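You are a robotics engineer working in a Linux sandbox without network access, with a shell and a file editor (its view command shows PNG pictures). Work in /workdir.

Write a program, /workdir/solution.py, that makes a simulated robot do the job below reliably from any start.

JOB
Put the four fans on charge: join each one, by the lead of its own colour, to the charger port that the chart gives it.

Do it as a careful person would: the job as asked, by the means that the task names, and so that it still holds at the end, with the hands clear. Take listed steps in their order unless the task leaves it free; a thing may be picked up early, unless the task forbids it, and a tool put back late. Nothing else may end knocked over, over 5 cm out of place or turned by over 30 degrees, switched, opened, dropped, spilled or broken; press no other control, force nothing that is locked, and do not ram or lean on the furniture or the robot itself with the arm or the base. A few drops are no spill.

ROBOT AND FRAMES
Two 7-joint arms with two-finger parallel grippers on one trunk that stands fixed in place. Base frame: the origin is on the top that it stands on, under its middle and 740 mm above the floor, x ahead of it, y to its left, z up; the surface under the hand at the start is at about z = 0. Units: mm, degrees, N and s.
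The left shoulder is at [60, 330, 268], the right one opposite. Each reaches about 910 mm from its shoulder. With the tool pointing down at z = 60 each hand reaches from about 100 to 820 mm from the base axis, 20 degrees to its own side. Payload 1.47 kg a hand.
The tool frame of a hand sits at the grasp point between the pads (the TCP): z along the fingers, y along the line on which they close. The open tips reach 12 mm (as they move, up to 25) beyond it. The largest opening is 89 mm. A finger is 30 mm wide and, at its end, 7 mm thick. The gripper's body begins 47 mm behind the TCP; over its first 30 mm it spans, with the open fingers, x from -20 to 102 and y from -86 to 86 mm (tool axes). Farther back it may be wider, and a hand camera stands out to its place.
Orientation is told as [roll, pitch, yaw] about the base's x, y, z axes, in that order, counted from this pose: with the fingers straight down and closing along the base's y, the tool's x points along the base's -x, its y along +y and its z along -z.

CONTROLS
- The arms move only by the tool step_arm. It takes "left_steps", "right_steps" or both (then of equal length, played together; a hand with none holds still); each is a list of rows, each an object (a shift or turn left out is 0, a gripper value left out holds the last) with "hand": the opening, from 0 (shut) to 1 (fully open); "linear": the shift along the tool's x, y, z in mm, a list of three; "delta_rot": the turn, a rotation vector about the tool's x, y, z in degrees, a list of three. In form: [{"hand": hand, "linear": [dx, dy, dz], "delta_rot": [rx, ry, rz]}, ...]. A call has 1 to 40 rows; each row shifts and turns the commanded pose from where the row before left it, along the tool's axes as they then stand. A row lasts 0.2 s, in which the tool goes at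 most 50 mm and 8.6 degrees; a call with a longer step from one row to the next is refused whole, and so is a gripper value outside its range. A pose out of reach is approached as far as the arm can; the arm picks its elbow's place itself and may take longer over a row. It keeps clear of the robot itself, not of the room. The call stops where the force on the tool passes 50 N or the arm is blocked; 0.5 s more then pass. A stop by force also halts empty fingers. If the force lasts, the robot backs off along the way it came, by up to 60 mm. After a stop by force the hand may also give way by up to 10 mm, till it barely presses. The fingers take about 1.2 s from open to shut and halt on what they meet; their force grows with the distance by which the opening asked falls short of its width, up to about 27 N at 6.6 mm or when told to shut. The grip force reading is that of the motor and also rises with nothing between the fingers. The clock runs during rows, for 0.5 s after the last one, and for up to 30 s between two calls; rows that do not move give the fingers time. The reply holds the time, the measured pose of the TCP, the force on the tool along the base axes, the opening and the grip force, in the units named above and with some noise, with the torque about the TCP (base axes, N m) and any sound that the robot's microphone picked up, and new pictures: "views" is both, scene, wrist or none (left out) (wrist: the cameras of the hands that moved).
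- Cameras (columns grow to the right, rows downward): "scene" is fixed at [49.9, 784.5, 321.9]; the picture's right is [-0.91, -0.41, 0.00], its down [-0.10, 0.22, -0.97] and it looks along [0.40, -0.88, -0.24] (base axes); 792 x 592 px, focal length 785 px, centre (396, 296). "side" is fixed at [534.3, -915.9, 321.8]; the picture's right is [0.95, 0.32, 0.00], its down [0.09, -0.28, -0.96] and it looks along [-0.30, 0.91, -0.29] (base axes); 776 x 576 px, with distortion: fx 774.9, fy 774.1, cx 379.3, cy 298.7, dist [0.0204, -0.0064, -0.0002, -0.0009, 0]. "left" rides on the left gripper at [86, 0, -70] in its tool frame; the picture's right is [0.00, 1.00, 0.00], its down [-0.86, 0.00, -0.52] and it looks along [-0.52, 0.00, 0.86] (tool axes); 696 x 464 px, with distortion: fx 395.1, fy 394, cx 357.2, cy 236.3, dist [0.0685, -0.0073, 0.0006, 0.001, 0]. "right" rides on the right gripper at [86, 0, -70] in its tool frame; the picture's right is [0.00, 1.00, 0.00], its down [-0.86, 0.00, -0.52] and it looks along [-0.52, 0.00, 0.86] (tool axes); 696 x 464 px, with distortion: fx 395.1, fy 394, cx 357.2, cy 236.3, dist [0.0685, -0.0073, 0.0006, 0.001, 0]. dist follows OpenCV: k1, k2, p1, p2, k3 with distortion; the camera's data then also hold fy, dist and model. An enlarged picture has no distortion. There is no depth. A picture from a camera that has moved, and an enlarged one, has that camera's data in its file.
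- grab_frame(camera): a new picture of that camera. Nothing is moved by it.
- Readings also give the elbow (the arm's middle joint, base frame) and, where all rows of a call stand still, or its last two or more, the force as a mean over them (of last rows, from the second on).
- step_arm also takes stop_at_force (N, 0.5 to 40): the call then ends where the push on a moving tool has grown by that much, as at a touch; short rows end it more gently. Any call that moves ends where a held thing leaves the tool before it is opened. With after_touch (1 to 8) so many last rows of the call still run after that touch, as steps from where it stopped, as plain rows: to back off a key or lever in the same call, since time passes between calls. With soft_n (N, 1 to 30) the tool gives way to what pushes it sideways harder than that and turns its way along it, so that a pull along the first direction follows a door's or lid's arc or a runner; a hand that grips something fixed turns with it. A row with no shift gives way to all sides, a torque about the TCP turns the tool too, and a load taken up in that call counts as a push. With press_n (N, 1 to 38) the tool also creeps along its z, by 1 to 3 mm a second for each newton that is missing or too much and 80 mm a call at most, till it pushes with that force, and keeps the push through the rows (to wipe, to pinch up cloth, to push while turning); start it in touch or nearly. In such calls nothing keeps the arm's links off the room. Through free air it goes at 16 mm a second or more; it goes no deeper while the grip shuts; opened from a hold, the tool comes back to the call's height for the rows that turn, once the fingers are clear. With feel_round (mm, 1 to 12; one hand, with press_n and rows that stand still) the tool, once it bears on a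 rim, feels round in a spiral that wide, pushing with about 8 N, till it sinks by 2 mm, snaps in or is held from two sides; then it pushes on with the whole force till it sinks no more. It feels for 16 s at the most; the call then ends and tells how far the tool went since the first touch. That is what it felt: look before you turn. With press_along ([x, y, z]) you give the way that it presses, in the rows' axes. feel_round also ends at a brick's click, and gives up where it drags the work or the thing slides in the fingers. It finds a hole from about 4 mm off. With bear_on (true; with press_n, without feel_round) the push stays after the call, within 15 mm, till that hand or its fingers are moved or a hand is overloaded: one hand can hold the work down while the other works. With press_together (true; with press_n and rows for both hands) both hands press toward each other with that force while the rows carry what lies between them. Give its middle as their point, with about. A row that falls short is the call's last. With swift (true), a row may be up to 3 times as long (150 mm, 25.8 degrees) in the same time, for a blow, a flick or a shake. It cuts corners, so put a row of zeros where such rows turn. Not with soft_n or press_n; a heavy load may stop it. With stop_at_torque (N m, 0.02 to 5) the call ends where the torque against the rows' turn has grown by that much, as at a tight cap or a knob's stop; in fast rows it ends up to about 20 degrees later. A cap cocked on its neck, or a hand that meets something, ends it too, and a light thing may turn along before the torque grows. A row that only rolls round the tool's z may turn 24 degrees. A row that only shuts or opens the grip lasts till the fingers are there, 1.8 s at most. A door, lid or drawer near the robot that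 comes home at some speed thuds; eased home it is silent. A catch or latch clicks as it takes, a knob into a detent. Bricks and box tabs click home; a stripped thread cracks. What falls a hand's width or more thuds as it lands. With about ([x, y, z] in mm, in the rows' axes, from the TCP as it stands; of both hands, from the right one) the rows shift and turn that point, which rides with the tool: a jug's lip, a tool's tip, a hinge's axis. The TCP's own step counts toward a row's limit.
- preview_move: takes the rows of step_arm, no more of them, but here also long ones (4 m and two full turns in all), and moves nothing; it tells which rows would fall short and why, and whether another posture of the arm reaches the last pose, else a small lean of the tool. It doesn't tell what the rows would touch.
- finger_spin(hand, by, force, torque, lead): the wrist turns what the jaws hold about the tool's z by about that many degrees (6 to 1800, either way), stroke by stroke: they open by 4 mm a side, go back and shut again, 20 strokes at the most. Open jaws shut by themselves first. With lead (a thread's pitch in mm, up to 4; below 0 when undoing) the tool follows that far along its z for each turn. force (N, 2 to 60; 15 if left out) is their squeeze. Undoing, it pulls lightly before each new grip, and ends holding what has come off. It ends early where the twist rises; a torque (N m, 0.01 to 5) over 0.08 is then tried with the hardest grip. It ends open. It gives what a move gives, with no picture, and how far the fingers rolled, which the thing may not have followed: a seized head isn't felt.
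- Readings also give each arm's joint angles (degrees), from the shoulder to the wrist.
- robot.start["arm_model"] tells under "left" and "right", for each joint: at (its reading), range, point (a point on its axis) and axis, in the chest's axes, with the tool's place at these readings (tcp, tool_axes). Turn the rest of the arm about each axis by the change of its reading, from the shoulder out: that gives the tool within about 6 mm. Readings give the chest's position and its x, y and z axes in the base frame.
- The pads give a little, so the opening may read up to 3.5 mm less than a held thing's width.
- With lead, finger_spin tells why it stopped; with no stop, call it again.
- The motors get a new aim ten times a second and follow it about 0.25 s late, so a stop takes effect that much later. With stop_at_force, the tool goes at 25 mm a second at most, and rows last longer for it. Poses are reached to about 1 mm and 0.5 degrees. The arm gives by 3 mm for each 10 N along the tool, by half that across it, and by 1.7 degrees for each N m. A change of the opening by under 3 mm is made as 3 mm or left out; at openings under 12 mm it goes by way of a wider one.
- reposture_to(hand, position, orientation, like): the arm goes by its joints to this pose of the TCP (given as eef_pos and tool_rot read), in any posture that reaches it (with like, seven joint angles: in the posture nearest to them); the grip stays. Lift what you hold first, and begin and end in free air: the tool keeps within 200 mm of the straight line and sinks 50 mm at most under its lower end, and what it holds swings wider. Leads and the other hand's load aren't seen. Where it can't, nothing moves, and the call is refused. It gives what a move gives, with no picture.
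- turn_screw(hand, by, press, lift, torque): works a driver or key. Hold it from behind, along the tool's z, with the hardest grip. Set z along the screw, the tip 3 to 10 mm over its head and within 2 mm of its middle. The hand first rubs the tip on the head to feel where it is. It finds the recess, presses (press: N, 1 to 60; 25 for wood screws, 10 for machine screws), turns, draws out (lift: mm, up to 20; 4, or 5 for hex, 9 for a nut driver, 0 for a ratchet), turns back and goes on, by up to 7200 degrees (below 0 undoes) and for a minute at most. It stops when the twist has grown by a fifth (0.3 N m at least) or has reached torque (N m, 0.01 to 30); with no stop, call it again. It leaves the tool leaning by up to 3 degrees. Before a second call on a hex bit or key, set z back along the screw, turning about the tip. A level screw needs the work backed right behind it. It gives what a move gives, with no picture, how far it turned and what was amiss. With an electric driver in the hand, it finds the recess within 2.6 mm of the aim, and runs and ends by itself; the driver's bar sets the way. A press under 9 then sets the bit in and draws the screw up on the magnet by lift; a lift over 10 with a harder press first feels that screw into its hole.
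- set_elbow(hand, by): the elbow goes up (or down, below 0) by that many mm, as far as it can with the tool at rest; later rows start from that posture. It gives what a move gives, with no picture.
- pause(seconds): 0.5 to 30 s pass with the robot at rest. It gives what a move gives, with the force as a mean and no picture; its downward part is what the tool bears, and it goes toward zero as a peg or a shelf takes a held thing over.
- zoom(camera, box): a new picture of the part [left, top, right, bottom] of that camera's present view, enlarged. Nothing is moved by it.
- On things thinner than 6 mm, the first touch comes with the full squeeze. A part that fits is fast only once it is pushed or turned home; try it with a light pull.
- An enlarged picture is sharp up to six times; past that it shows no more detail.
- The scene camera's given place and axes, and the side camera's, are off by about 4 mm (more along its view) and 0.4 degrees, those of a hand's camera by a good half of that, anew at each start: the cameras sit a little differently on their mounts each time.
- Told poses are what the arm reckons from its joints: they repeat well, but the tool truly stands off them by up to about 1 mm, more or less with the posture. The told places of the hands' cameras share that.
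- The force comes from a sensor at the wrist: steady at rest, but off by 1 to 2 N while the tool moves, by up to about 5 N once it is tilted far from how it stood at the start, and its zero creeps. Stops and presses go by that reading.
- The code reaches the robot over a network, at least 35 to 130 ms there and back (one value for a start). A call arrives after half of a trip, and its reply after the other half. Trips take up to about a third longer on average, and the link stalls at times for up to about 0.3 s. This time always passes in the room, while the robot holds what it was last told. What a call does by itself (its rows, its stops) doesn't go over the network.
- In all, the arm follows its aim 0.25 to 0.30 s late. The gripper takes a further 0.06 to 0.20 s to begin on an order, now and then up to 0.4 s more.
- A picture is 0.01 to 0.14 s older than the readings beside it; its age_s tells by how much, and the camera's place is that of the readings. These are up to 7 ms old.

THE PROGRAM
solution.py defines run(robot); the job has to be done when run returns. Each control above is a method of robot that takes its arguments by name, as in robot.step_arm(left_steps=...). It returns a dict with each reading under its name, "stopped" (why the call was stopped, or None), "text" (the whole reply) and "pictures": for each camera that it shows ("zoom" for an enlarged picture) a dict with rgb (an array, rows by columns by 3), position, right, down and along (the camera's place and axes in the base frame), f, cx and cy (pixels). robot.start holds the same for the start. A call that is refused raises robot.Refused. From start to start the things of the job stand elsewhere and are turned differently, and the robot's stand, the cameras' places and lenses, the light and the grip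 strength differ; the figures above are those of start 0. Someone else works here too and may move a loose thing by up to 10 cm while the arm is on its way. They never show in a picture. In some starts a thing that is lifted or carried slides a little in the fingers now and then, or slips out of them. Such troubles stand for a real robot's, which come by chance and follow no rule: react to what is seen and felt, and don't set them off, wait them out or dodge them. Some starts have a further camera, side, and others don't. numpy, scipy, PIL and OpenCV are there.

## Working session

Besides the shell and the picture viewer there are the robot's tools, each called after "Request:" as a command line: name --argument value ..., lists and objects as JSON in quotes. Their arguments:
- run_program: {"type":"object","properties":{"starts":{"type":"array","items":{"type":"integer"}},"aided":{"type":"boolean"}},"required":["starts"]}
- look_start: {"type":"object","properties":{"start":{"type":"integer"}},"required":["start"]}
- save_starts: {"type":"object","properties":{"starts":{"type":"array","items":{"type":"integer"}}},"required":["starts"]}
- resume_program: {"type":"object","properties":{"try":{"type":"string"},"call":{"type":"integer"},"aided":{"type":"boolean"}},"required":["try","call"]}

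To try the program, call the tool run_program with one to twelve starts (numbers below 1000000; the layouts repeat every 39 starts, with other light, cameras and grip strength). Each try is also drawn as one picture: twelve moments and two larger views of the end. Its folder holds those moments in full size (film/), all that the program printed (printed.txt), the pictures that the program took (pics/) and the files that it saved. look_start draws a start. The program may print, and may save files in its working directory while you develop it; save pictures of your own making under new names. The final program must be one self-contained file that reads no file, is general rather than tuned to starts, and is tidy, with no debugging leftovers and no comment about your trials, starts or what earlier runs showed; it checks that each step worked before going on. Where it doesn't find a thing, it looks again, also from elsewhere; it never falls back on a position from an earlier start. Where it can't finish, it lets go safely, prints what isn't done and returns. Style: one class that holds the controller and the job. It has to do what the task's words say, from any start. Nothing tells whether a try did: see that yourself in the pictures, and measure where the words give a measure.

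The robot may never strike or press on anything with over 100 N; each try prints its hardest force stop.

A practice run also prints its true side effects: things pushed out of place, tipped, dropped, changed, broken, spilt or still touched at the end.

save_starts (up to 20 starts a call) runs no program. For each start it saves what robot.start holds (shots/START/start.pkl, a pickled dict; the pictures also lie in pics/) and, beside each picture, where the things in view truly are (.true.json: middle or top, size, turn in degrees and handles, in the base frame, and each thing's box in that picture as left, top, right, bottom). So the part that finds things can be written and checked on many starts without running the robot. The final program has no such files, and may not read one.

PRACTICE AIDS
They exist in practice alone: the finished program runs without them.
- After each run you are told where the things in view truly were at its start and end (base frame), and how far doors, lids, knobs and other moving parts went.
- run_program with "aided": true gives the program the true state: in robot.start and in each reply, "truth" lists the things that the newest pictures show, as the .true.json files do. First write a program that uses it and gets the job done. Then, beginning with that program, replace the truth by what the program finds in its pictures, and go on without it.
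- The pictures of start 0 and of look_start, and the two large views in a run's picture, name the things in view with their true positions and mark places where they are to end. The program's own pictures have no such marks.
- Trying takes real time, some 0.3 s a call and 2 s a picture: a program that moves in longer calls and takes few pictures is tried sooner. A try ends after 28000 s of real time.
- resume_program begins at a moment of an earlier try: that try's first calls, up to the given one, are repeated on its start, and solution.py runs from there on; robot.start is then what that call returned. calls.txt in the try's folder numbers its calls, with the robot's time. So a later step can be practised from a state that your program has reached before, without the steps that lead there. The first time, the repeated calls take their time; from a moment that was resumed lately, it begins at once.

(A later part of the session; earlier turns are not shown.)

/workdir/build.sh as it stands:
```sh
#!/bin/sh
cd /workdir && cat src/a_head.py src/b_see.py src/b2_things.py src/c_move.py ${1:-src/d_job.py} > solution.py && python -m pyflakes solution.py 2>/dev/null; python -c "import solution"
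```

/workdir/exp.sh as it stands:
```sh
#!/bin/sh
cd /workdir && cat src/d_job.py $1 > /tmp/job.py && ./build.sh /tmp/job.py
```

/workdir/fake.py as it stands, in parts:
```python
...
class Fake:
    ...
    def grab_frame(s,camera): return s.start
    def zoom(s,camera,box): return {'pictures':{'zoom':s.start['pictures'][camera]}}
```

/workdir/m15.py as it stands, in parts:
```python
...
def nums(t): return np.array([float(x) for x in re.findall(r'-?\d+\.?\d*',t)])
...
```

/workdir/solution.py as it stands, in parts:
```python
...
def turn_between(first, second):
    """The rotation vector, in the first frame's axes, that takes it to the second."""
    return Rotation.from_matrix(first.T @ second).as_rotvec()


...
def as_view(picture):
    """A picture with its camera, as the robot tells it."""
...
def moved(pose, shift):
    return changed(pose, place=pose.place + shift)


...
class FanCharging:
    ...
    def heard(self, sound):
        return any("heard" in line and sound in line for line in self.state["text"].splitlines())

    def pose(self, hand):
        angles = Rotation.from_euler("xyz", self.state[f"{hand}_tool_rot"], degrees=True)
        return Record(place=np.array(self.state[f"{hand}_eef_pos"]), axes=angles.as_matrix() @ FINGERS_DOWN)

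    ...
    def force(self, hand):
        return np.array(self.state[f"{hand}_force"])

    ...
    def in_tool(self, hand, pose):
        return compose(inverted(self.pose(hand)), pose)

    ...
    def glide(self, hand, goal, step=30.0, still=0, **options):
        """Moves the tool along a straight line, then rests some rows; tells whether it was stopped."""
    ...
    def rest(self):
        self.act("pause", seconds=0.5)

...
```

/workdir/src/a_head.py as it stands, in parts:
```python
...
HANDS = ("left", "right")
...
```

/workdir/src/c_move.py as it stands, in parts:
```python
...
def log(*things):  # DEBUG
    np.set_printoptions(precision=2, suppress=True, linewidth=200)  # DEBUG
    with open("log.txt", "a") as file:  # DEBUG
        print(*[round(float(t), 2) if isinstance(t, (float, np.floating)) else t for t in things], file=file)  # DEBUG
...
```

```bash
cd /workdir && cat exp2.py; cat > m40.py <<'EOF'
import glob,re,sys,numpy as np
from m15 import nums
for d in sorted(glob.glob('runs/0*_start*')):
    try: L=open(d+'/log.txt').read().split('\n')
    except: continue
    if int(d[5:8])<14: continue
    key=None; hand=None
    for i,l in enumerate(L):
        if l.startswith('=='): key=''.join(x[0] for x in re.findall(r"'(\w+)'",l)); t=l.split()[-2]
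        if l.startswith('   plan'): plan=l.split()[1:3]
        if l.startswith('   push '): i0=i
        if l.startswith('   pushed'):
            v=nums(l); snap='True' in l
            if v[4]>14 and not snap:
                f=[nums(x) for x in L[i0+1:i] if 'feed' in x]
                top=max(f,key=lambda r:r[6]); first=f[0]
                nxt=''
                for x in L[i+1:i+45]:
                    if 'SNAP' in x: nxt='snap later'; break
                    if not ('feed' in x or '#' in x): break
                print(d[5:],key,t,plan,'met',v[2],'max',v[4],'low',v[5],'left',v[-1],'drift',np.round(np.array(top[1:3])-first[1:3],1),'z',top[3],nxt)
EOF
python m40.py
```

```text
class Mini(FanCharging):
    def __init__(self, robot, hand):
        self.robot, self.state, self.calls, self.truth, self.held, self.popped = robot, robot.start, 0, {}, None, False
        self.gains = {hand: np.ones(3, np.float32)}
        self.out_of_reach, self.known_seats = {hand: []}, {}
        self.rest()
        self.lens = {hand: self.in_tool(hand, as_view(robot.grab_frame(camera=hand)["pictures"][hand]))}

def run(robot):
    h='right'; job=Mini(robot,h); S=np.array([431.4,-108.8,42.4])
    base=raised(job.pose(h),-40)
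    def at(z,x=0,y=0,pic=True):
        job.glide(h,changed(base,place=base.place+[x,y,z]),step=8,still=2,stop_at_force=5)
        if pic: job.close_up(h,S,20); print(z,x,y,job.force(h))
    for z in (25,17,12.5,9): at(z)
    # stir
    poses=[changed(base,place=base.place+level(a)*min(9,2+a*2.5)+UP*8) for a in np.arange(0,9.5,0.4)]
    print(job.trace(h,poses+[raised(base,8)],stop_at_force=4))
    at(12.5)
    poses=[changed(base,place=base.place+level(a)*np.array([9,16,0])*min(1,0.2+a*0.3)+UP*8) for a in np.arange(0,9.5,0.3)]
    print(job.trace(h,poses+[raised(base,8)],stop_at_force=4))
    at(12.5)
    at(110); at(40); at(12.5)
    at(110,pic=False); at(110,0,-70,False); at(14,0,-70,False); at(12.5)
017_start10 yl 396.1 ['right', '27.0'] met -1.9 max 22.9 low -4.24 left -0.4 drift [3.1 0.3] z 4.76 
017_start10 yl 396.1 ['right', '27.0'] met -2.64 max 23.3 low -5.14 left 0.1 drift [1.9 0.1] z 3.86 
017_start10 yl 396.1 ['right', '27.0'] met -2.73 max 23.2 low -5.04 left -0.8 drift [2.7 1.2] z 3.96 
017_start10 yl 396.1 ['right', '27.0'] met -3.45 max 22.6 low -5.54 left 0.3 drift [1.4 0.2] z 3.46 
017_start18 ps 28.9 ['left', '32.0'] met -1.27 max 22.9 low -5.24 left 0.0 drift [1.6 0.2] z 1.26 
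017_start18 ps 28.9 ['left', '32.0'] met -0.09 max 21.3 low -3.48 left -0.2 drift [1.1 0.3] z 3.02 
017_start18 ps 28.9 ['left', '32.0'] met -0.6 max 24.3 low -3.66 left -0.2 drift [1.1 0. ] z 2.84 
017_start18 ps 28.9 ['left', '32.0'] met -0.44 max 22.1 low -2.54 left 0.0 drift [0.2 0. ] z 3.96 
017_start18 ps 28.9 ['left', '32.0'] met -0.72 max 22.5 low -2.34 left 0.3 drift [0.2 0.1] z 4.16 
017_start18 ps 524.9 ['left', '32.0'] met -1.89 max 23.3 low -5.63 left -0.2 drift [1.  0.4] z 0.87 
017_start18 ps 524.9 ['left', '32.0'] met -1.42 max 22.5 low -4.37 left 0.4 drift [0.5 0.4] z 2.13 
017_start18 ps 524.9 ['left', '32.0'] met -1.83 max 24.6 low -4.58 left 0.1 drift [0.4 0.5] z 1.92 
017_start18 ps 524.9 ['left', '32.0'] met -0.49 max 21.5 low -4.65 left -0.2 drift [1.4 0.1] z 1.85 
017_start23 ys 216.7 ['right', '27.0'] met -0.31 max 23.1 low -2.44 left -0.2 drift [-0.6 -0.2] z 4.06 
017_start23 bs 1084.5 ['left', '45.0'] met -1.37 max 21.1 low -4.5 left -0.6 drift [-0.5 -0.9] z 2.0 
017_start23 bs 1084.5 ['left', '45.0'] met -1.11 max 21.2 low -4.16 left 0.3 drift [-0.8 -0.4] z 2.34 
017_start23 bs 1084.5 ['left', '45.0'] met -1.27 max 21.0 low -4.19 left -0.3 drift [-0.6 -0.6] z 2.31 
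017_start23 bs 1084.5 ['left', '45.0'] met -1.69 max 22.4 low -4.27 left -0.2 drift [-0.3 -1.2] z 2.23 
017_start24 bs 629.9 ['right', '32.0'] met -1.42 max 21.8 low -5.15 left 0.0 drift [1.3 0. ] z 1.35 
017_start24 bs 629.9 ['right', '32.0'] met -1.8 max 24.9 low -5.52 left -0.4 drift [1.3 0.2] z 0.98 
017_start24 bs 629.9 ['right', '32.0'] met -0.78 max 23.4 low -3.66 left -0.1 drift [ 1.1 -0.2] z 2.84 
017_start24 bs 629.9 ['right', '32.0'] met -0.96 max 22.8 low -4.3 left 0.0 drift [ 2.2 -0.5] z 2.2 
017_start3 ys 351.0 ['right', '32.0'] met -1.32 max 21.3 low -3.28 left -0.2 drift [ 0.6 -0.1] z 3.22 
017_start3 ys 629.0 ['right', '32.0'] met -1.26 max 22.0 low -6.0 left -0.2 drift [1.6 0.7] z 0.5 
017_start3 ys 629.0 ['right', '32.0'] met 1.69 max 21.5 low -3.88 left -0.3 drift [0.4 0.3] z 2.62 
017_start3 ys 629.0 ['right', '32.0'] met -0.8 max 24.8 low -4.24 left -0.4 drift [0.6 0.5] z 2.26 
017_start3 ys 629.0 ['right', '32.0'] met 1.7 max 21.3 low -2.33 left -0.3 drift [ 3.9 -2.3] z 4.17 
017_start5 tl 526.7 ['left', '38.0'] met -1.57 max 22.4 low -12.94 left -0.6 drift [ 3.2 -0.4] z -3.94 
017_start5 tl 526.7 ['left', '38.0'] met -0.16 max 25.9 low -7.42 left 0.0 drift [ 1.3 -0.4] z 1.58 
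017_start6 yl 269.9 ['right', '45.0'] met -2.73 max 25.4 low -4.83 left -0.3 drift [-1.   0.4] z 4.17 
017_start6 yl 269.9 ['right', '45.0'] met -2.88 max 21.9 low -4.63 left 0.1 drift [0.1 0.6] z 4.37 
017_start6 yl 269.9 ['right', '45.0'] met -2.19 max 24.7 low -4.93 left -0.2 drift [-1.7  0.7] z 4.07 
017_start6 yl 269.9 ['right', '45.0'] met -2.11 max 21.5 low -4.38 left -0.1 drift [-0.1 -0.1] z 4.62 
017_start6 yl 269.9 ['right', '45.0'] met -2.43 max 23.1 low -4.28 left -0.3 drift [-0.1  0.6] z 4.72 
017_start6 yl 269.9 ['right', '45.0'] met -2.54 max 21.9 low -4.38 left -0.3 drift [0.4 0.5] z 4.62 
017_start6 yl 269.9 ['right', '45.0'] met -0.81 max 22.8 low -4.68 left -0.1 drift [-1.2  1.5] z 4.32 
017_start6 yl 269.9 ['right', '45.0'] met -1.67 max 21.9 low -3.37 left 0.3 drift [-2.3  0.8] z 5.63 
017_start6 yl 269.9 ['right', '45.0'] met -1.22 max 25.0 low -3.37 left 0.3 drift [-0.6  0.7] z 5.63 
017_start6 yl 269.9 ['right', '45.0'] met -1.05 max 21.7 low -3.57 left -0.1 drift [-2.5  1.3] z 5.43 
017_start6 yl 269.9 ['right', '45.0'] met -2.38 max 22.5 low -4.48 left 0.0 drift [-0.8  1.1] z 4.52 
017_start6 yl 269.9 ['right', '45.0'] met -2.46 max 21.1 low -4.38 left -0.3 drift [-0.7  0.1] z 4.62 
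017_start6 yl 269.9 ['right', '45.0'] met -2.34 max 21.3 low -4.48 left 0.2 drift [-1.5  1. ] z 4.52 
017_start6 yl 269.9 ['right', '45.0'] met -2.35 max 24.7 low -4.78 left 0.0 drift [0.5 0.6] z 4.22 
017_start6 yl 269.9 ['right', '45.0'] met -1.72 max 23.4 low -4.58 left 0.3 drift [-1.7 -0.2] z 4.42 
017_start6 yl 876.3 ['right', '27.0'] met -2.25 max 22.4 low -4.3 left 0.4 drift [ 1.6 -0.3] z 4.7 
017_start6 yl 876.3 ['right', '27.0'] met -2.7 max 22.7 low -4.4 left -0.3 drift [0.1 0.2] z 4.6 
017_start6 yl 876.3 ['right', '27.0'] met -3.03 max 24.5 low -4.7 left 0.1 drift [2.7 0. ] z 4.3 
017_start6 yl 876.3 ['right', '27.0'] met -3.1 max 23.8 low -4.9 left 0.2 drift [ 0.1 -0.1] z 4.1 
017_start6 yl 876.3 ['right', '27.0'] met -3.02 max 22.1 low -4.6 left -0.1 drift [ 2.2 -0.8] z 4.4 
017_start6 yl 876.3 ['right', '27.0'] met -2.84 max 23.5 low -5.5 left -0.2 drift [3.  0.7] z 3.5 
017_start6 yl 876.3 ['right', '27.0'] met -1.53 max 23.0 low -4.96 left 0.0 drift [3.9 0. ] z 4.04 
017_start6 yl 1402.2 ['right', '27.0'] met -2.24 max 22.7 low -4.03 left 0.0 drift [ 0.9 -0.5] z 4.97 
017_start6 yl 1402.2 ['right', '27.0'] met -2.57 max 22.5 low -4.33 left -0.1 drift [-0.3 -0.9] z 4.67 
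017_start6 yl 1402.2 ['right', '27.0'] met -1.94 max 22.2 low -4.33 left 0.0 drift [ 1.5 -0.1] z 4.67 
017_start6 yl 1402.2 ['right', '27.0'] met -2.53 max 22.6 low -6.43 left 0.1 drift [1.9 0.1] z 2.57 
018_start18 pl 430.2 ['right', '45.0'] met -2.03 max 22.6 low -4.73 left -0.4 drift [-1.1  0.8] z 4.27 
018_start18 pl 430.2 ['right', '45.0'] met -1.07 max 21.1 low -4.21 left -0.3 drift [-0.9  0.4] z 4.79 
020_start13 ts 40.9 ['left', '27.0'] met 0.97 max 22.9 low -7.11 left 0.0 drift [ 2.7 -0.9] z -0.61 
020_start13 ts 40.9 ['left', '27.0'] met 0.68 max 21.2 low -3.34 left -0.5 drift [ 1.6 -1.6] z 3.16 
020_start13 ts 40.9 ['left', '27.0'] met -0.67 max 28.8 low -5.28 left -0.1 drift [ 1.4 -1.4] z 1.22 
020_start13 ts 40.9 ['left', '27.0'] met 1.0 max 28.9 low -3.04 left -0.1 drift [ 1.3 -1.6] z 3.46 
020_start18 ys 415.7 ['right', '32.0'] met 0.45 max 23.6 low -4.75 left -1.2 drift [ 1.8 -0.4] z 1.75 snap later
020_start18 bs 638.0 ['right', '32.0'] met -0.38 max 24.6 low -5.63 left -1.8 drift [1.4 0. ] z 0.87 snap later
020_start3 ys 378.0 ['right', '32.0'] met -0.33 max 21.5 low -3.78 left -0.1 drift [ 0.9 -0.2] z 2.72 
020_start3 ys 378.0 ['right', '32.0'] met 0.47 max 22.6 low -2.19 left 0.2 drift [0.6 0.5] z 4.31 
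020_start3 ys 378.0 ['right', '32.0'] met -0.06 max 23.1 low -3.94 left -0.3 drift [ 0.4 -0.4] z 2.56 
022_start42 ts 247.8 ['left', '27.0'] met 0.21 max 23.6 low -4.69 left 0.1 drift [ 3.4 -0.8] z 1.81 
022_start42 ts 247.8 ['left', '27.0'] met -3.11 max 22.0 low -8.72 left -0.2 drift [ 4.3 -0.9] z -2.22 
022_start51 bs 733.0 ['right', '32.0'] met -0.38 max 23.4 low -5.33 left -0.1 drift [ 2.8 -0.3] z 1.17 
022_start51 bs 733.0 ['right', '32.0'] met 0.5 max 24.2 low -3.28 left -0.1 drift [ 0.8 -0.4] z 3.22 
022_start51 bs 733.0 ['right', '32.0'] met 0.24 max 24.6 low -3.65 left -0.1 drift [0.9 0.2] z 2.85 
022_start51 bs 733.0 ['right', '32.0'] met 0.35 max 23.0 low -3.58 left -0.1 drift [1.1 0.1] z 2.92 
022_start54 bs 641.7 ['right', '32.0'] met 0.15 max 21.4 low -5.29 left -1.3 drift [ 3.1 -0.5] z 1.21 
```

```bash
cd /workdir && grep -n "pic\|push \|#" runs/022_start54/log.txt | awk -F: '$1>0' | cut -c1-90 | tail -32 | head -22; sed -n 515,545p runs/022_start54/calls.txt; cat fake.py
```

```text
375:      pic 515 right cam [563.977, -159.266, 129.651] [[0.005931, -0.451117, -0.892445]
377:      pic 529 right cam [564.426, -158.849, 102.637] [[0.004429, -0.454296, -0.89084],
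379:   push [0.   0.59] [ 0.27 -0.11 13.41]
428:      pic 586 right cam [222.489, -333.739, 396.007] [[0.422924, 0.896926, 0.12907], [
434:      pic 592 right cam [251.467, -315.055, 203.127] [[-0.825017, 0.478245, -0.301046]
436:      pic 596 right cam [218.372, -292.6, 202.985] [[-0.825013, 0.477729, -0.301877], 
439:      # 604 step_arm [] stopped in row 9 (right hand): the force on the tool changed b
442:      pic 609 right cam [250.693, -314.827, 202.568] [[-0.826669, 0.477754, -0.297269]
447:      pic 615 right cam [400.024, -18.904, 196.896] [[-0.003386, -0.527258, -0.849699]
449:      pic 618 right cam [400.544, -17.317, 127.668] [[0.006615, -0.530211, -0.84784], 
452:      pic 621 right cam [399.444, -17.717, 127.268] [[0.006615, -0.530211, -0.84784], 
454:      pic 625 right cam [400.283, -18.817, 102.782] [[-0.003071, -0.528768, -0.848761]
456:   push [0.   0.53] [-0.01 -0.33 14.93]
469:      # 641 step_arm ['heard: snap'] None
479:      pic 652 left cam [278.677, 64.554, 431.413] [[-0.003104, 0.939529, 0.342454], [0
480:      pic 654 left cam [278.677, 64.554, 431.413] [[-0.003104, 0.939529, 0.342454], [0
482:      pic 656 left cam [278.677, 64.554, 431.413] [[-0.003104, 0.939529, 0.342454], [0
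484:      pic 658 left cam [278.677, 64.554, 431.413] [[-0.003104, 0.939529, 0.342454], [0
486:      pic 660 left cam [278.677, 64.554, 431.413] [[-0.003104, 0.939529, 0.342454], [0
488:      pic 662 left cam [278.677, 64.554, 431.413] [[-0.003104, 0.939529, 0.342454], [0
490:      pic 664 left cam [278.677, 64.554, 431.413] [[-0.003104, 0.939529, 0.342454], [0
492:      pic 666 left cam [278.677, 64.554, 431.413] [[-0.003104, 0.939529, 0.342454], [0
515 699.2 s zoom
516 701.4 s step_arm
517 702.6 s step_arm
518 703.8 s step_arm
519 704.8 s step_arm
520 706.1 s step_arm
521 707.9 s step_arm
522 709.7 s step_arm
523 711.4 s step_arm
524 713.2 s step_arm
525 714.5 s step_arm
526 715.3 s step_arm
527 716.5 s step_arm
528 717.5 s pause
529 717.5 s zoom
530 718.7 s step_arm
531 719.9 s step_arm
532 721.1 s step_arm
533 722.2 s step_arm
534 723.4 s step_arm
535 724.5 s step_arm
536 725.7 s step_arm
537 726.9 s step_arm
538 728.0 s step_arm
539 729.2 s step_arm
540 730.4 s step_arm
541 731.5 s step_arm
542 732.7 s step_arm
543 733.9 s step_arm
544 735.0 s step_arm
545 736.2 s step_arm
import pickle,json,glob,numpy as np
from scipy.spatial.transform import Rotation
import solution as S
def truth(i):
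    T={}
    for f in glob.glob(f'shots/{i}/pics/*.true.json'):
        for t in json.load(open(f))['things']: T[t['name']]=t
    return T
class Fake:
    class Refused(Exception): pass
    def __init__(s,i):
        s.start=pickle.load(open(f'shots/{i}/start.pkl','rb')); s.start['truth']=list(truth(i).values()); s.st=dict(s.start)
    def reposture_to(s,hand,position,orientation,like):
        s.st=dict(s.st); s.st[hand+'_eef_pos']=position; s.st[hand+'_tool_rot']=orientation; s.st[hand+'_joint angles']=like; return s.st
    def pause(s,**k): return s.st
    def grab_frame(s,camera): return s.start
    def zoom(s,camera,box): return {'pictures':{'zoom':s.start['pictures'][camera]}}
```

```bash
cd /workdir && cat > exp3.py <<'EOF'

class Mini(FanCharging):
    def __init__(self, robot, hand):
        self.robot, self.state, self.calls, self.truth, self.held, self.popped = robot, robot.start, 0, {}, None, False
        self.gains = {hand: np.ones(3, np.float32)}
        self.out_of_reach, self.known_seats = {hand: []}, {}
        self.rest()
        self.lens = {hand: self.in_tool(hand, as_view(robot.grab_frame(camera=hand)["pictures"][hand]))}

def run(robot):
    h='right'; job=Mini(robot,h); name='small blue plug'; MODE=0
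    np.set_printoptions(precision=2,suppress=True,linewidth=200)
    p0=job.pose(h); f0=job.force(h); t0=np.array(job.state[h+'_wrist_torque'])
    hold=None
    for d in [2,2,1,1,1,1,1,1,1,1,2,2,2,2,2]:
        now=job.pose(h); f=job.force(h)-f0
        give=np.clip(0.2*f,-.7,.7)
        if MODE and f[2]>4 and hold is None: hold=now.place
        if hold is not None: give=np.clip(hold-now.place,-1,1)
        job.glide(h,moved(now,[give[0],give[1],-d]),still=2)
        snap=job.heard('snap')
        st=job.state
        r=robot.zoom(camera=h,box=[250,200,460,340]); T={t['name']:t for t in r['truth']}
        t=T.get(name); fan=T.get('blue fan')
        print(d,job.pose(h).place-p0.place,np.degrees(turn_between(p0.axes,job.pose(h).axes)),job.force(h)-f0,np.array(st[h+'_wrist_torque'])-t0,snap,t and (t['centre'],t['tilt']),fan and fan.get('centre'),st[h+'_finger_force'])
        if snap: break
    print(t,fan)
EOF
./exp.sh exp3.py && tail -3 solution.py
```

```text
        print(d,job.pose(h).place-p0.place,np.degrees(turn_between(p0.axes,job.pose(h).axes)),job.force(h)-f0,np.array(st[h+'_wrist_torque'])-t0,snap,t and (t['centre'],t['tilt']),fan and fan.get('centre'),st[h+'_finger_force'])
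        if snap: break
    print(t,fan)
```

Request:
resume_program --try "022_start54" --call 530 --aided true

```text
start 54: the program ran to its end; ended at 738 s after 32 calls; force stops 0; side effects: cr blue fan is still touched; cr blue lead c is still touched; picture: runs/023_start54/film.png
truly, at the start (base frame, mm): pink charging lead middle [470.0, 355.0, 2.0]; large pink plug middle [360.0, 428.0, 5.0], turned -113.0 degrees; small pink plug middle [342.0, 383.0, 5.0], turned -113.0 degrees; teal charging lead middle [512.0, 264.0, 2.0]; large teal plug middle [395.0, 321.0, 5.0], turned -111.0 degrees; small teal plug middle [379.0, 276.0, 5.0], turned -111.0 degrees; yellow charging lead middle [339.0, -249.0, 2.0]; large yellow plug middle [230.0, -173.0, 5.0], turned -114.0 degrees; small yellow plug middle [212.0, -218.0, 5.0], turned -114.0 degrees; blue charging lead middle [359.0, -377.0, 2.0]; large blue plug middle [228.0, -356.0, 5.0], turned -88.0 degrees; small blue plug middle [230.0, -404.0, 5.0], turned -88.0 degrees; blue hand fan middle [442.0, -159.0, 31.0], turned -90.0 degrees; yellow hand fan middle [442.0, -53.0, 31.0], turned -90.0 degrees; pink hand fan middle [442.0, 159.0, 31.0], turned -90.0 degrees; teal hand fan middle [442.0, 53.0, 31.0], turned -90.0 degrees
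truly, at the end (base frame, mm): pink charging lead middle [337.0, 136.0, 58.0]; large pink plug middle [273.0, 54.0, 46.0], turned -90.0 degrees; small pink plug middle [431.0, 159.0, 58.0], turned 89.0 degrees; teal charging lead middle [357.0, 84.0, 46.0]; large teal plug middle [272.0, 90.0, 45.0], turned 90.0 degrees; small teal plug middle [432.0, 53.0, 58.0], turned 90.0 degrees; yellow charging lead middle [370.0, -64.0, 56.0]; large yellow plug middle [272.0, -90.0, 45.0], turned -90.0 degrees; small yellow plug middle [431.0, -54.0, 58.0], turned -90.0 degrees; blue charging lead middle [323.0, -182.0, 32.0]; large blue plug middle [228.0, -349.0, 5.0], turned -35.0 degrees; small blue plug middle [434.0, -159.0, 61.0], turned 90.0 degrees; blue hand fan middle [442.0, -159.0, 31.0], turned -90.0 degrees; yellow hand fan middle [440.0, -53.0, 31.0], turned -90.0 degrees; teal hand fan middle [441.0, 53.0, 31.0], turned -90.0 degrees; port chart middle [665.0, -9.0, 133.0], turned -91.0 degrees
2 [-0.2  0.2 -2.1] [0. 0. 0.] [-0.2  0.   0.3] [ 0.   -0.04  0.01] False ([432.0, -159.0, 70.0], 0) None 27.9
2 [ 0.   0.  -4.3] [0. 0. 0.] [-0.2  0.   0.2] [-0.01 -0.05  0.02] False ([432.0, -159.0, 67.0], 0) None 27.8
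1 [ 0.1  0.3 -5.4] [0. 0. 0.] [ 0.  -0.1  0.3] [ 0.   -0.02  0.  ] False ([432.0, -159.0, 66.0], 0) None 27.6
1 [ 0.2  0.1 -6.3] [0. 0. 0.] [0.4 0.1 0.7] [-0.01 -0.01  0.02] False ([432.0, -159.0, 66.0], 1) None 27.5
1 [ 0.4  0.3 -6.9] [0. 0. 0.] [-0.1  0.   1.8] [-0.01  0.03  0.01] False ([432.0, -159.0, 65.0], 2) None 28.2
1 [ 0.4  0.3 -7.4] [-0.  -0.1  0. ] [-0.5 -0.2  3. ] [0.   0.09 0.  ] False ([433.0, -159.0, 65.0], 2) None 27.8
1 [ 0.5  0.1 -8.1] [-0.  -0.2  0. ] [-0.9 -0.2  4.3] [0.   0.11 0.  ] False ([433.0, -159.0, 64.0], 2) None 27.9
1 [ 0.4  0.1 -8.2] [ 0.1 -0.1  0. ] [0.2 0.2 5.2] [ 0.03  0.11 -0.01] False ([433.0, -159.0, 64.0], 2) None 28.0
1 [ 0.6 -0.1 -8.6] [ 0.15 -0.3  -0.08] [-0.3  0.3  7.3] [0.02 0.15 0.  ] False ([433.0, -159.0, 63.0], 2) None 27.4
1 [ 0.7  0.3 -8.8] [ 0.1 -0.4  0. ] [-0.4 -1.1  8.8] [-0.03  0.21  0.02] False ([433.0, -159.0, 63.0], 2) None 28.1
2 [ 0.8  0.1 -9.8] [ 0.15 -0.5  -0.08] [-1.4 -0.1  9.8] [0.02 0.25 0.  ] False ([433.0, -159.0, 62.0], 2) None 27.4
2 [  1.6   0.  -10.5] [ 0.15 -0.4  -0.08] [-0.6 -1.1 13. ] [-0.01  0.29  0.02] False ([433.0, -159.0, 62.0], 4) None 28.2
2 [  2.4  -0.2 -11.3] [ 0.15 -0.4  -0.08] [ 0.1 -1.1 14.8] [0.   0.34 0.01] False ([434.0, -159.0, 61.0], 6) None 27.6
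2 [  2.9  -0.2 -11.7] [ 0.15 -0.5  -0.08] [-1.  -0.9 19.4] [-0.02  0.42 -0.01] False ([434.0, -159.0, 61.0], 7) None 27.8
2 [  3.   -0.2 -11.9] [ 0.15 -0.6  -0.08] [-2.5 -1.  22.4] [-0.06  0.47  0.  ] False ([434.0, -159.0, 61.0], 7) None 27.8
{'name': 'small blue plug', 'centre': [434.0, -159.0, 61.0], 'size': [13.0, 9.0, 44.0], 'yaw': 90.0, 'tilt': 7, 'foot_top_z': [38.0, 83.0]} None
```

```bash
cd /workdir && sed -i 's/MODE=0/MODE=1/' exp3.py && ./exp.sh exp3.py
```

```text
(no output)
```

Request:
resume_program --try "022_start54" --call 530 --aided true

```text
start 54: the program ran to its end; ended at 737 s after 30 calls; force stops 0; side effects: cr blue fan is still touched; cr blue lead c is still touched; picture: runs/024_start54/film.png
truly, at the start (base frame, mm): pink charging lead middle [470.0, 355.0, 2.0]; large pink plug middle [360.0, 428.0, 5.0], turned -113.0 degrees; small pink plug middle [342.0, 383.0, 5.0], turned -113.0 degrees; teal charging lead middle [512.0, 264.0, 2.0]; large teal plug middle [395.0, 321.0, 5.0], turned -111.0 degrees; small teal plug middle [379.0, 276.0, 5.0], turned -111.0 degrees; yellow charging lead middle [339.0, -249.0, 2.0]; large yellow plug middle [230.0, -173.0, 5.0], turned -114.0 degrees; small yellow plug middle [212.0, -218.0, 5.0], turned -114.0 degrees; blue charging lead middle [359.0, -377.0, 2.0]; large blue plug middle [228.0, -356.0, 5.0], turned -88.0 degrees; small blue plug middle [230.0, -404.0, 5.0], turned -88.0 degrees; blue hand fan middle [442.0, -159.0, 31.0], turned -90.0 degrees; yellow hand fan middle [442.0, -53.0, 31.0], turned -90.0 degrees; pink hand fan middle [442.0, 159.0, 31.0], turned -90.0 degrees; teal hand fan middle [442.0, 53.0, 31.0], turned -90.0 degrees
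truly, at the end (base frame, mm): pink charging lead middle [337.0, 136.0, 58.0]; large pink plug middle [273.0, 54.0, 46.0], turned -90.0 degrees; small pink plug middle [431.0, 159.0, 58.0], turned 89.0 degrees; teal charging lead middle [357.0, 84.0, 46.0]; large teal plug middle [272.0, 90.0, 45.0], turned 90.0 degrees; small teal plug middle [432.0, 53.0, 58.0], turned 90.0 degrees; yellow charging lead middle [370.0, -64.0, 56.0]; large yellow plug middle [272.0, -90.0, 45.0], turned -90.0 degrees; small yellow plug middle [431.0, -54.0, 58.0], turned -90.0 degrees; blue charging lead middle [323.0, -181.0, 33.0]; large blue plug middle [228.0, -349.0, 5.0], turned -35.0 degrees; small blue plug middle [433.0, -159.0, 59.0], turned 90.0 degrees; blue hand fan middle [442.0, -159.0, 31.0], turned -90.0 degrees; yellow hand fan middle [440.0, -53.0, 31.0], turned -90.0 degrees; teal hand fan middle [441.0, 53.0, 31.0], turned -90.0 degrees; port chart middle [665.0, -9.0, 133.0], turned -91.0 degrees
2 [-0.2  0.2 -2.1] [0. 0. 0.] [-0.2  0.   0.3] [ 0.   -0.04  0.01] False ([432.0, -159.0, 70.0], 0) None 27.9
2 [-0.2 -0.1 -4.1] [0. 0. 0.] [-0.1 -0.1  0.3] [ 0.   -0.03  0.  ] False ([432.0, -159.0, 68.0], 0) None 27.8
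1 [-0.1  0.2 -5.2] [0. 0. 0.] [-0.1 -0.1  0.3] [ 0.01 -0.03  0.  ] False ([432.0, -159.0, 67.0], 0) None 27.6
1 [-0.1  0.  -6.2] [0. 0. 0.] [ 0.5 -0.2  0.6] [ 0.02 -0.02 -0.01] False ([432.0, -159.0, 66.0], 1) None 27.5
1 [ 0.   0.3 -6.7] [0. 0. 0.] [ 0.1 -0.1  1.9] [0.01 0.05 0.  ] False ([432.0, -159.0, 65.0], 1) None 28.1
1 [ 0.3  0.1 -7.5] [-0.  -0.1  0. ] [-0.4 -0.2  3.1] [0.01 0.08 0.  ] False ([432.0, -159.0, 65.0], 1) None 28.1
1 [ 0.2  0.2 -8.1] [-0.  -0.2  0. ] [-0.8 -0.2  4.2] [0.   0.12 0.01] False ([432.0, -159.0, 64.0], 1) None 27.4
1 [ 0.3  0.2 -8.3] [-0.  -0.3  0. ] [-1.3 -0.1  5.7] [-0.03  0.15  0.03] False ([432.0, -159.0, 64.0], 1) None 28.0
1 [ 0.4  0.2 -8.6] [-0.  -0.4  0. ] [-2.  -0.3  7.5] [-0.01  0.21  0.02] False ([433.0, -159.0, 63.0], 1) None 28.1
1 [ 0.3  0.2 -8.8] [ 0.05 -0.3  -0.08] [-1.1 -0.1  9.3] [0.02 0.24 0.  ] False ([433.0, -159.0, 63.0], 1) None 27.6
2 [ 0.5  0.1 -9.8] [ 0.05 -0.3  -0.08] [-1.3 -0.1  9.9] [0.03 0.25 0.  ] False ([433.0, -159.0, 62.0], 2) None 27.9
2 [  0.9   0.2 -10.1] [-0.  -0.3  0. ] [-1.2 -1.7 13.1] [-0.01  0.3   0.03] False ([433.0, -159.0, 62.0], 3) None 27.6
2 [  1.9   0.  -11.5] [ 0.1 -0.2  0. ] [-0.1 -1.3 15.1] [0.   0.34 0.01] False ([434.0, -159.0, 61.0], 4) None 28.3
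2 [  1.8   0.2 -13.3] [0.15 0.   0.08] [ 0.4 -1.3 15.5] [-0.06  0.15  0.01] True ([433.0, -159.0, 59.0], 4) None 28.0
{'name': 'small blue plug', 'centre': [433.0, -159.0, 59.0], 'size': [13.0, 9.0, 44.0], 'yaw': 90.0, 'tilt': 4, 'foot_top_z': [36.0, 82.0]} None
```

```bash
cd /workdir && ./build.sh && cat > m41.py <<'EOF'
import glob,re,sys,numpy as np,collections
from m15 import nums
np.set_printoptions(precision=1,suppress=True,linewidth=200)
G=collections.defaultdict(list)
for d in sorted(glob.glob('runs/0*_start*')):
    try: L=open(d+'/log.txt').read().split('\n')
    except: continue
    if int(d[5:8]) not in (17,18,20,22): continue
    for i,l in enumerate(L):
        if l.startswith('=='): key=''.join(x[0] for x in re.findall(r"'(\w+)'",l)); t=l.split()[-2]; n=0
        if l.startswith('   plan'): plan=l.split()[1:3]
        if l.startswith('   close'): flat='True' in l
        if l.startswith('      pic') and ' cam ' in l:
            ax=np.array(eval('('+l.split(' cam ')[1].replace('] [[','], [[')+')')[1]); back=-ax[:2,2]/np.linalg.norm(ax[:2,2])
        if l.startswith('   push '): i0=i
        if l.startswith('   pushed'):
            v=nums(l); snap='True' in l
            if v[4]<10 and not snap: continue
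            n+=1
            if n>1: continue
            f=[(nums(x),'SNAP' in x) for x in L[i0+1:i] if 'feed' in x]
            f=[r for r,s in f if r[0]>0 and not s]
            F=np.array([r[6] for r in f]); P=np.array([r[1:3] for r in f])@back; Lx=np.array([r[4:6] for r in f])@back
            if F.max()<6: continue
            p4=np.interp(4,np.maximum.accumulate(F),P)
            G[key[1],plan[1],flat].append((snap,round(P[-1]-p4,1),round(F[-1]),round(Lx[-3:].mean(),1)))
for k in sorted(G):
    a=np.array(G[k],float); g=a[a[:,0]==1]; b=a[a[:,0]==0]
    print(k,len(a),'drift',np.percentile(g[:,1],[5,25,50,75,95]) if len(g) else '','F',np.percentile(g[:,2],[5,50,95]) if len(g) else '','lat',np.median(g[:,3]) if len(g) else '','bad',b[:,1])
EOF
python m41.py
```

```text
Traceback (most recent call last):
  File "/workdir/m41.py", line 23, in <module>
    F=np.array([r[6] for r in f]); P=np.array([r[1:3] for r in f])@back; Lx=np.array([r[4:6] for r in f])@back
                                                                   ^^^^
NameError: name 'back' is not defined
```

```bash
cd /workdir && sed -i 's/not in (17,18,20,22)/not in (20,22)/' m41.py && python m41.py; grep -c " cam " runs/018*/log.txt | head -3
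```

```text
('l', '27.0', False) 2 drift [0.2 0.3 0.4 0.6 0.7] F [15.1 15.5 15.9] lat -1.3 bad []
('l', '27.0', True) 41 drift [-0.1  0.1  0.2  0.3  0.4] F [12. 14. 16.] lat -0.8 bad []
('l', '32.0', True) 17 drift [-0.1  0.1  0.2  0.4  0.7] F [12.  13.5 14.8] lat -0.6 bad [0.4]
('l', '38.0', False) 1 drift [-0.2 -0.2 -0.2 -0.2 -0.2] F [12. 12. 12.] lat -1.0 bad []
('l', '38.0', True) 22 drift [0.2 0.2 0.3 0.4 1. ] F [12.  13.5 15.9] lat -0.55 bad []
('l', '45.0', False) 2 drift [-0.3 -0.2 -0.   0.1  0.2] F [13.1 14.  14.9] lat -1.0 bad []
('l', '45.0', True) 6 drift [0.1 0.3 0.5 0.6 0.6] F [13.2 14.5 15. ] lat 0.4 bad []
('s', '27.0', False) 2 drift [-0.6 -0.5 -0.3 -0.2 -0.1] F [14. 14. 14.] lat -0.15000000000000002 bad []
('s', '27.0', True) 34 drift [-0.2  0.1  0.2  0.3  0.4] F [12.6 14.5 16. ] lat 1.7 bad [-2.6 -3.2]
('s', '32.0', True) 46 drift [0.1 0.2 0.4 0.5 0.7] F [13. 14. 16.] lat -1.2 bad [1.4 1.  0.3 2.5 2.5]
('s', '38.0', True) 11 drift [0.2 0.2 0.3 0.5 0.9] F [13.5 15.  15. ] lat -0.5 bad []
('s', '45.0', True) 1 drift  F  lat  bad [0.1]
runs/018_start1/log.txt:0
runs/018_start18/log.txt:0
runs/018_start23/log.txt:0
```

```bash
cd /workdir && python - <<'EOF'
s=open('exp3.py').read()
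s=s.replace("MODE=1","MODE=0").replace("[2,2,1,1,1,1,1,1,1,1,2,2,2,2,2]","[2,2,1,1,1,1,1,1,1,9,2,2]").replace("-d]),still=2)","-d]),step=5,still=2)")
open('exp4.py','w').write(s)
EOF
./exp.sh exp4.py
```

```text
(no output)
```

Request:
resume_program --try "022_start54" --call 530 --aided true

```text
start 54: the program ran to its end; ended at 735 s after 26 calls; force stops 0; side effects: cr blue fan is still touched; cr blue lead c is still touched; picture: runs/025_start54/film.png
truly, at the start (base frame, mm): pink charging lead middle [470.0, 355.0, 2.0]; large pink plug middle [360.0, 428.0, 5.0], turned -113.0 degrees; small pink plug middle [342.0, 383.0, 5.0], turned -113.0 degrees; teal charging lead middle [512.0, 264.0, 2.0]; large teal plug middle [395.0, 321.0, 5.0], turned -111.0 degrees; small teal plug middle [379.0, 276.0, 5.0], turned -111.0 degrees; yellow charging lead middle [339.0, -249.0, 2.0]; large yellow plug middle [230.0, -173.0, 5.0], turned -114.0 degrees; small yellow plug middle [212.0, -218.0, 5.0], turned -114.0 degrees; blue charging lead middle [359.0, -377.0, 2.0]; large blue plug middle [228.0, -356.0, 5.0], turned -88.0 degrees; small blue plug middle [230.0, -404.0, 5.0], turned -88.0 degrees; blue hand fan middle [442.0, -159.0, 31.0], turned -90.0 degrees; yellow hand fan middle [442.0, -53.0, 31.0], turned -90.0 degrees; pink hand fan middle [442.0, 159.0, 31.0], turned -90.0 degrees; teal hand fan middle [442.0, 53.0, 31.0], turned -90.0 degrees
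truly, at the end (base frame, mm): pink charging lead middle [337.0, 136.0, 58.0]; large pink plug middle [273.0, 54.0, 46.0], turned -90.0 degrees; small pink plug middle [431.0, 159.0, 58.0], turned 89.0 degrees; teal charging lead middle [357.0, 84.0, 46.0]; large teal plug middle [272.0, 90.0, 45.0], turned 90.0 degrees; small teal plug middle [432.0, 53.0, 58.0], turned 90.0 degrees; yellow charging lead middle [370.0, -64.0, 56.0]; large yellow plug middle [272.0, -90.0, 45.0], turned -90.0 degrees; small yellow plug middle [431.0, -54.0, 58.0], turned -90.0 degrees; blue charging lead middle [323.0, -182.0, 32.0]; large blue plug middle [228.0, -349.0, 5.0], turned -35.0 degrees; small blue plug middle [434.0, -159.0, 60.0], turned 90.0 degrees; blue hand fan middle [442.0, -159.0, 31.0], turned -90.0 degrees; yellow hand fan middle [440.0, -53.0, 31.0], turned -90.0 degrees; teal hand fan middle [441.0, 53.0, 31.0], turned -90.0 degrees; port chart middle [665.0, -9.0, 133.0], turned -91.0 degrees
2 [-0.2  0.2 -2.1] [0. 0. 0.] [-0.1  0.   0.2] [ 0.   -0.04  0.01] False ([432.0, -159.0, 70.0], 0) None 27.9
2 [ 0.   0.  -4.3] [0. 0. 0.] [-0.2  0.   0.2] [-0.01 -0.05  0.02] False ([432.0, -159.0, 67.0], 0) None 27.8
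1 [ 0.1  0.3 -5.4] [0. 0. 0.] [-0.1  0.   0.3] [ 0.   -0.03  0.01] False ([432.0, -159.0, 66.0], 0) None 27.6
1 [ 0.2  0.1 -6.3] [0. 0. 0.] [0.5 0.2 0.7] [-0.02 -0.01  0.02] False ([432.0, -159.0, 66.0], 1) None 27.5
1 [ 0.4  0.3 -6.9] [0. 0. 0.] [-0.1  0.   1.8] [-0.02  0.03  0.02] False ([432.0, -159.0, 65.0], 2) None 28.2
1 [ 0.5  0.3 -7.4] [-0.  -0.1  0. ] [-0.6 -0.2  3. ] [0.   0.07 0.  ] False ([433.0, -159.0, 65.0], 2) None 27.8
1 [ 0.4  0.  -8. ] [0. 0. 0.] [0.4 0.2 4. ] [0.01 0.05 0.  ] False ([432.0, -159.0, 64.0], 1) None 27.9
1 [ 0.5  0.  -8.3] [-0.  -0.2  0. ] [-0.9 -0.3  5.2] [0.01 0.16 0.  ] False ([433.0, -159.0, 64.0], 2) None 27.4
1 [ 0.5  0.2 -8.5] [ 0.1 -0.2  0. ] [-0.5  0.2  7. ] [0.01 0.15 0.  ] False ([433.0, -159.0, 63.0], 2) None 27.9
9 [  2.5   0.  -11.8] [ 0.1 -0.5  0. ] [-0.4 -1.8 17.5] [-0.05  0.37  0.01] False ([434.0, -159.0, 61.0], 6) None 27.6
2 [  2.7   0.  -11.9] [ 0.15 -0.6  -0.08] [-2.3 -1.1 22.5] [-0.07  0.47  0.01] False ([434.0, -159.0, 61.0], 7) None 28.2
2 [  2.6   0.  -12.2] [ 0.1 -0.5  0. ] [-5.2 -1.7 27.7] [-0.13  0.39 -0.01] False ([434.0, -159.0, 60.0], 7) None 27.8
{'name': 'small blue plug', 'centre': [434.0, -159.0, 60.0], 'size': [13.0, 9.0, 44.0], 'yaw': 90.0, 'tilt': 7, 'foot_top_z': [38.0, 83.0]} None
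```

```bash
cd /workdir && cat > exp5.py <<'EOF'

class Mini(FanCharging):
    def __init__(self, robot):
        self.robot, self.state, self.calls, self.truth, self.held, self.popped = robot, robot.start, 0, {}, None, False
        self.out_of_reach, self.known_seats = {h: [] for h in HANDS}, {}
        self.rest()

def run(robot):
    job=Mini(robot); h=min(HANDS,key=job.opening)
    np.set_printoptions(precision=2,suppress=True,linewidth=200)
    p0=job.pose(h); f0=job.force(h)
    hold=None; plan=[2,2]
    for i in range(26):
        d=plan.pop() if plan else 1.0
        now=job.pose(h); f=job.force(h)-f0
        if f[2]>21: break
        give=np.clip(0.2*f,-.7,.7)
        if f[2]>5 and hold is None: hold=now.place
        if hold is not None: give=np.clip(0.2*f+1.2*(hold-now.place),-1.2,1.2)
        job.glide(h,moved(now,[give[0],give[1],-d]),still=2)
        snap=job.heard('snap')
        if f[2]>2:
            r=robot.zoom(camera=h,box=[250,200,460,340])
            t=min((t for t in r['truth'] if 'plug' in t['name']),key=lambda t:np.linalg.norm(t['centre']-now.place))
            print(give[:2],job.pose(h).place-p0.place,job.force(h)-f0,snap,t['centre'][2],t['tilt'])
        if snap: break
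EOF
./exp.sh exp5.py; for r in 022_start51 022_start42 020_start18 020_start3; do echo $r; grep -n "^==\|push \[\|pushed" runs/$r/log.txt | grep -B2 "pushed.*False.* 2[0-9]\.[0-9] -" | head -8 | cut -c1-110; done
```

```text
022_start51
390:== ('blue', 'small') 518 733.0 66.49
425:   push [0.   0.55] [ 0.89  0.15 12.47]
450:   pushed [0.   0.55] False -0.38 1.34 23.4 -5.33 [ 1.59 -0.55  8.67] -0.1
--
504:   pushed [ 0.   -0.65] False 0.12 0.0 8.7 0.12 [-1.43  0.64  9.82] 0.0
505:   push [0.   2.95] [3.17 0.54 8.22]
525:   pushed [0.   2.95] False 0.5 1.5 24.2 -3.28 [ 3.07 -0.46  9.72] -0.1
--
022_start42
224:   pushed [0.   0.76] False -0.69 0.1 8.2 -0.79 [-1.11  0.47  8.61] 0.1
225:   push [ 0.   -4.04] [3.79 0.07 8.51]
245:   pushed [ 0.   -4.04] False 0.21 2.1 23.6 -4.69 [6.19 0.67 9.11] 0.1
--
328:   pushed [ 0.   -4.04] False -2.86 0.26 7.7 -3.22 [ 3.77 -0.3   8.48] 0.2
329:   push [ 1.1  -1.04] [ 0.17 -1.3   8.88]
353:   pushed [ 1.1  -1.04] False -3.11 1.08 22.0 -8.72 [2.57 0.1  7.88] -0.2
020_start18
258:== ('yellow', 'small') 296 415.7 36.86
290:   push [0.  1.2] [ 0.65  0.16 12.85]
314:   pushed [0.  1.2] False 0.45 1.5 23.6 -4.75 [ 1.15 -0.54  9.45] -1.2
--
394:== ('blue', 'small') 458 638.0 48.54
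426:   push [0.   0.99] [ 0.94  0.25 12.07]
450:   pushed [0.   0.99] False -0.38 1.54 24.6 -5.63 [ 0.54 -0.45  8.97] -1.8
020_start3
228:== ('yellow', 'small') 269 378.0 36.32
258:   push [0. 0.] [-0.69  0.92 11.92]
279:   pushed [0. 0.] False -0.33 1.64 21.5 -3.78 [-1.29 -0.28  8.22] -0.1
--
305:   pushed [0. 0.] False 0.05 0.13 8.2 -0.09 [0.25 0.17 8.31] 0.2
306:   push [0.  1.2] [ 1.25 -0.03  9.11]
324:   pushed [0.  1.2] False 0.47 1.24 22.6 -2.19 [ 0.45 -0.83  8.91] 0.2
--
```

Request:
resume_program --try "022_start54" --call 530 --aided true

```text
start 54: the program ran to its end; ended at 739 s after 27 calls; force stops 0; side effects: cr blue lead c is still touched; picture: runs/026_start54/film.png
truly, at the start (base frame, mm): pink charging lead middle [470.0, 355.0, 2.0]; large pink plug middle [360.0, 428.0, 5.0], turned -113.0 degrees; small pink plug middle [342.0, 383.0, 5.0], turned -113.0 degrees; teal charging lead middle [512.0, 264.0, 2.0]; large teal plug middle [395.0, 321.0, 5.0], turned -111.0 degrees; small teal plug middle [379.0, 276.0, 5.0], turned -111.0 degrees; yellow charging lead middle [339.0, -249.0, 2.0]; large yellow plug middle [230.0, -173.0, 5.0], turned -114.0 degrees; small yellow plug middle [212.0, -218.0, 5.0], turned -114.0 degrees; blue charging lead middle [359.0, -377.0, 2.0]; large blue plug middle [228.0, -356.0, 5.0], turned -88.0 degrees; small blue plug middle [230.0, -404.0, 5.0], turned -88.0 degrees; blue hand fan middle [442.0, -159.0, 31.0], turned -90.0 degrees; yellow hand fan middle [442.0, -53.0, 31.0], turned -90.0 degrees; pink hand fan middle [442.0, 159.0, 31.0], turned -90.0 degrees; teal hand fan middle [442.0, 53.0, 31.0], turned -90.0 degrees
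truly, at the end (base frame, mm): pink charging lead middle [337.0, 136.0, 58.0]; large pink plug middle [273.0, 54.0, 46.0], turned -90.0 degrees; small pink plug middle [431.0, 159.0, 58.0], turned 89.0 degrees; teal charging lead middle [357.0, 84.0, 46.0]; large teal plug middle [272.0, 90.0, 45.0], turned 90.0 degrees; small teal plug middle [432.0, 53.0, 58.0], turned 90.0 degrees; yellow charging lead middle [370.0, -64.0, 56.0]; large yellow plug middle [272.0, -90.0, 45.0], turned -90.0 degrees; small yellow plug middle [431.0, -54.0, 58.0], turned -90.0 degrees; blue charging lead middle [322.0, -180.0, 33.0]; large blue plug middle [228.0, -349.0, 5.0], turned -35.0 degrees; small blue plug middle [432.0, -159.0, 58.0], turned 90.0 degrees; blue hand fan middle [442.0, -159.0, 31.0], turned -90.0 degrees; yellow hand fan middle [440.0, -53.0, 31.0], turned -90.0 degrees; teal hand fan middle [441.0, 53.0, 31.0], turned -90.0 degrees; port chart middle [665.0, -9.0, 133.0], turned -91.0 degrees
[-0.1  -0.02] [ 0.2  0.3 -8.3] [-0.9 -0.2  4.7] False 64.0 1
[-0.18 -0.04] [ 0.3  0.3 -8.5] [-1.3 -0.2  6. ] False 64.0 1
[-0.26 -0.04] [ 0.3  0.2 -8.7] [-0.4  0.1  7.2] False 63.0 1
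[-0.08  0.14] [ 0.3  0.3 -9. ] [-0.4 -1.2  9.1] False 63.0 1
[-0.08 -0.24] [ 0.5  0.  -9.9] [-1.1 -0.1 10. ] False 62.0 1
[-0.46  0.34] [  0.6   0.1 -10.1] [-1.2 -1.4 11.7] False 62.0 2
[-0.6  -0.04] [  0.5   0.1 -10.1] [ 0.  -0.9 11.6] False 62.0 1
[-0.24  0.06] [  0.6   0.  -10.3] [-0.2 -1.  13.3] False 62.0 1
[-0.4   0.16] [  0.5   0.1 -10.6] [-0.1 -2.3 14.7] False 61.0 2
[-0.26 -0.22] [  0.2   0.1 -14. ] [ 1.6 -1.6 10.4] True 58.0 1
```

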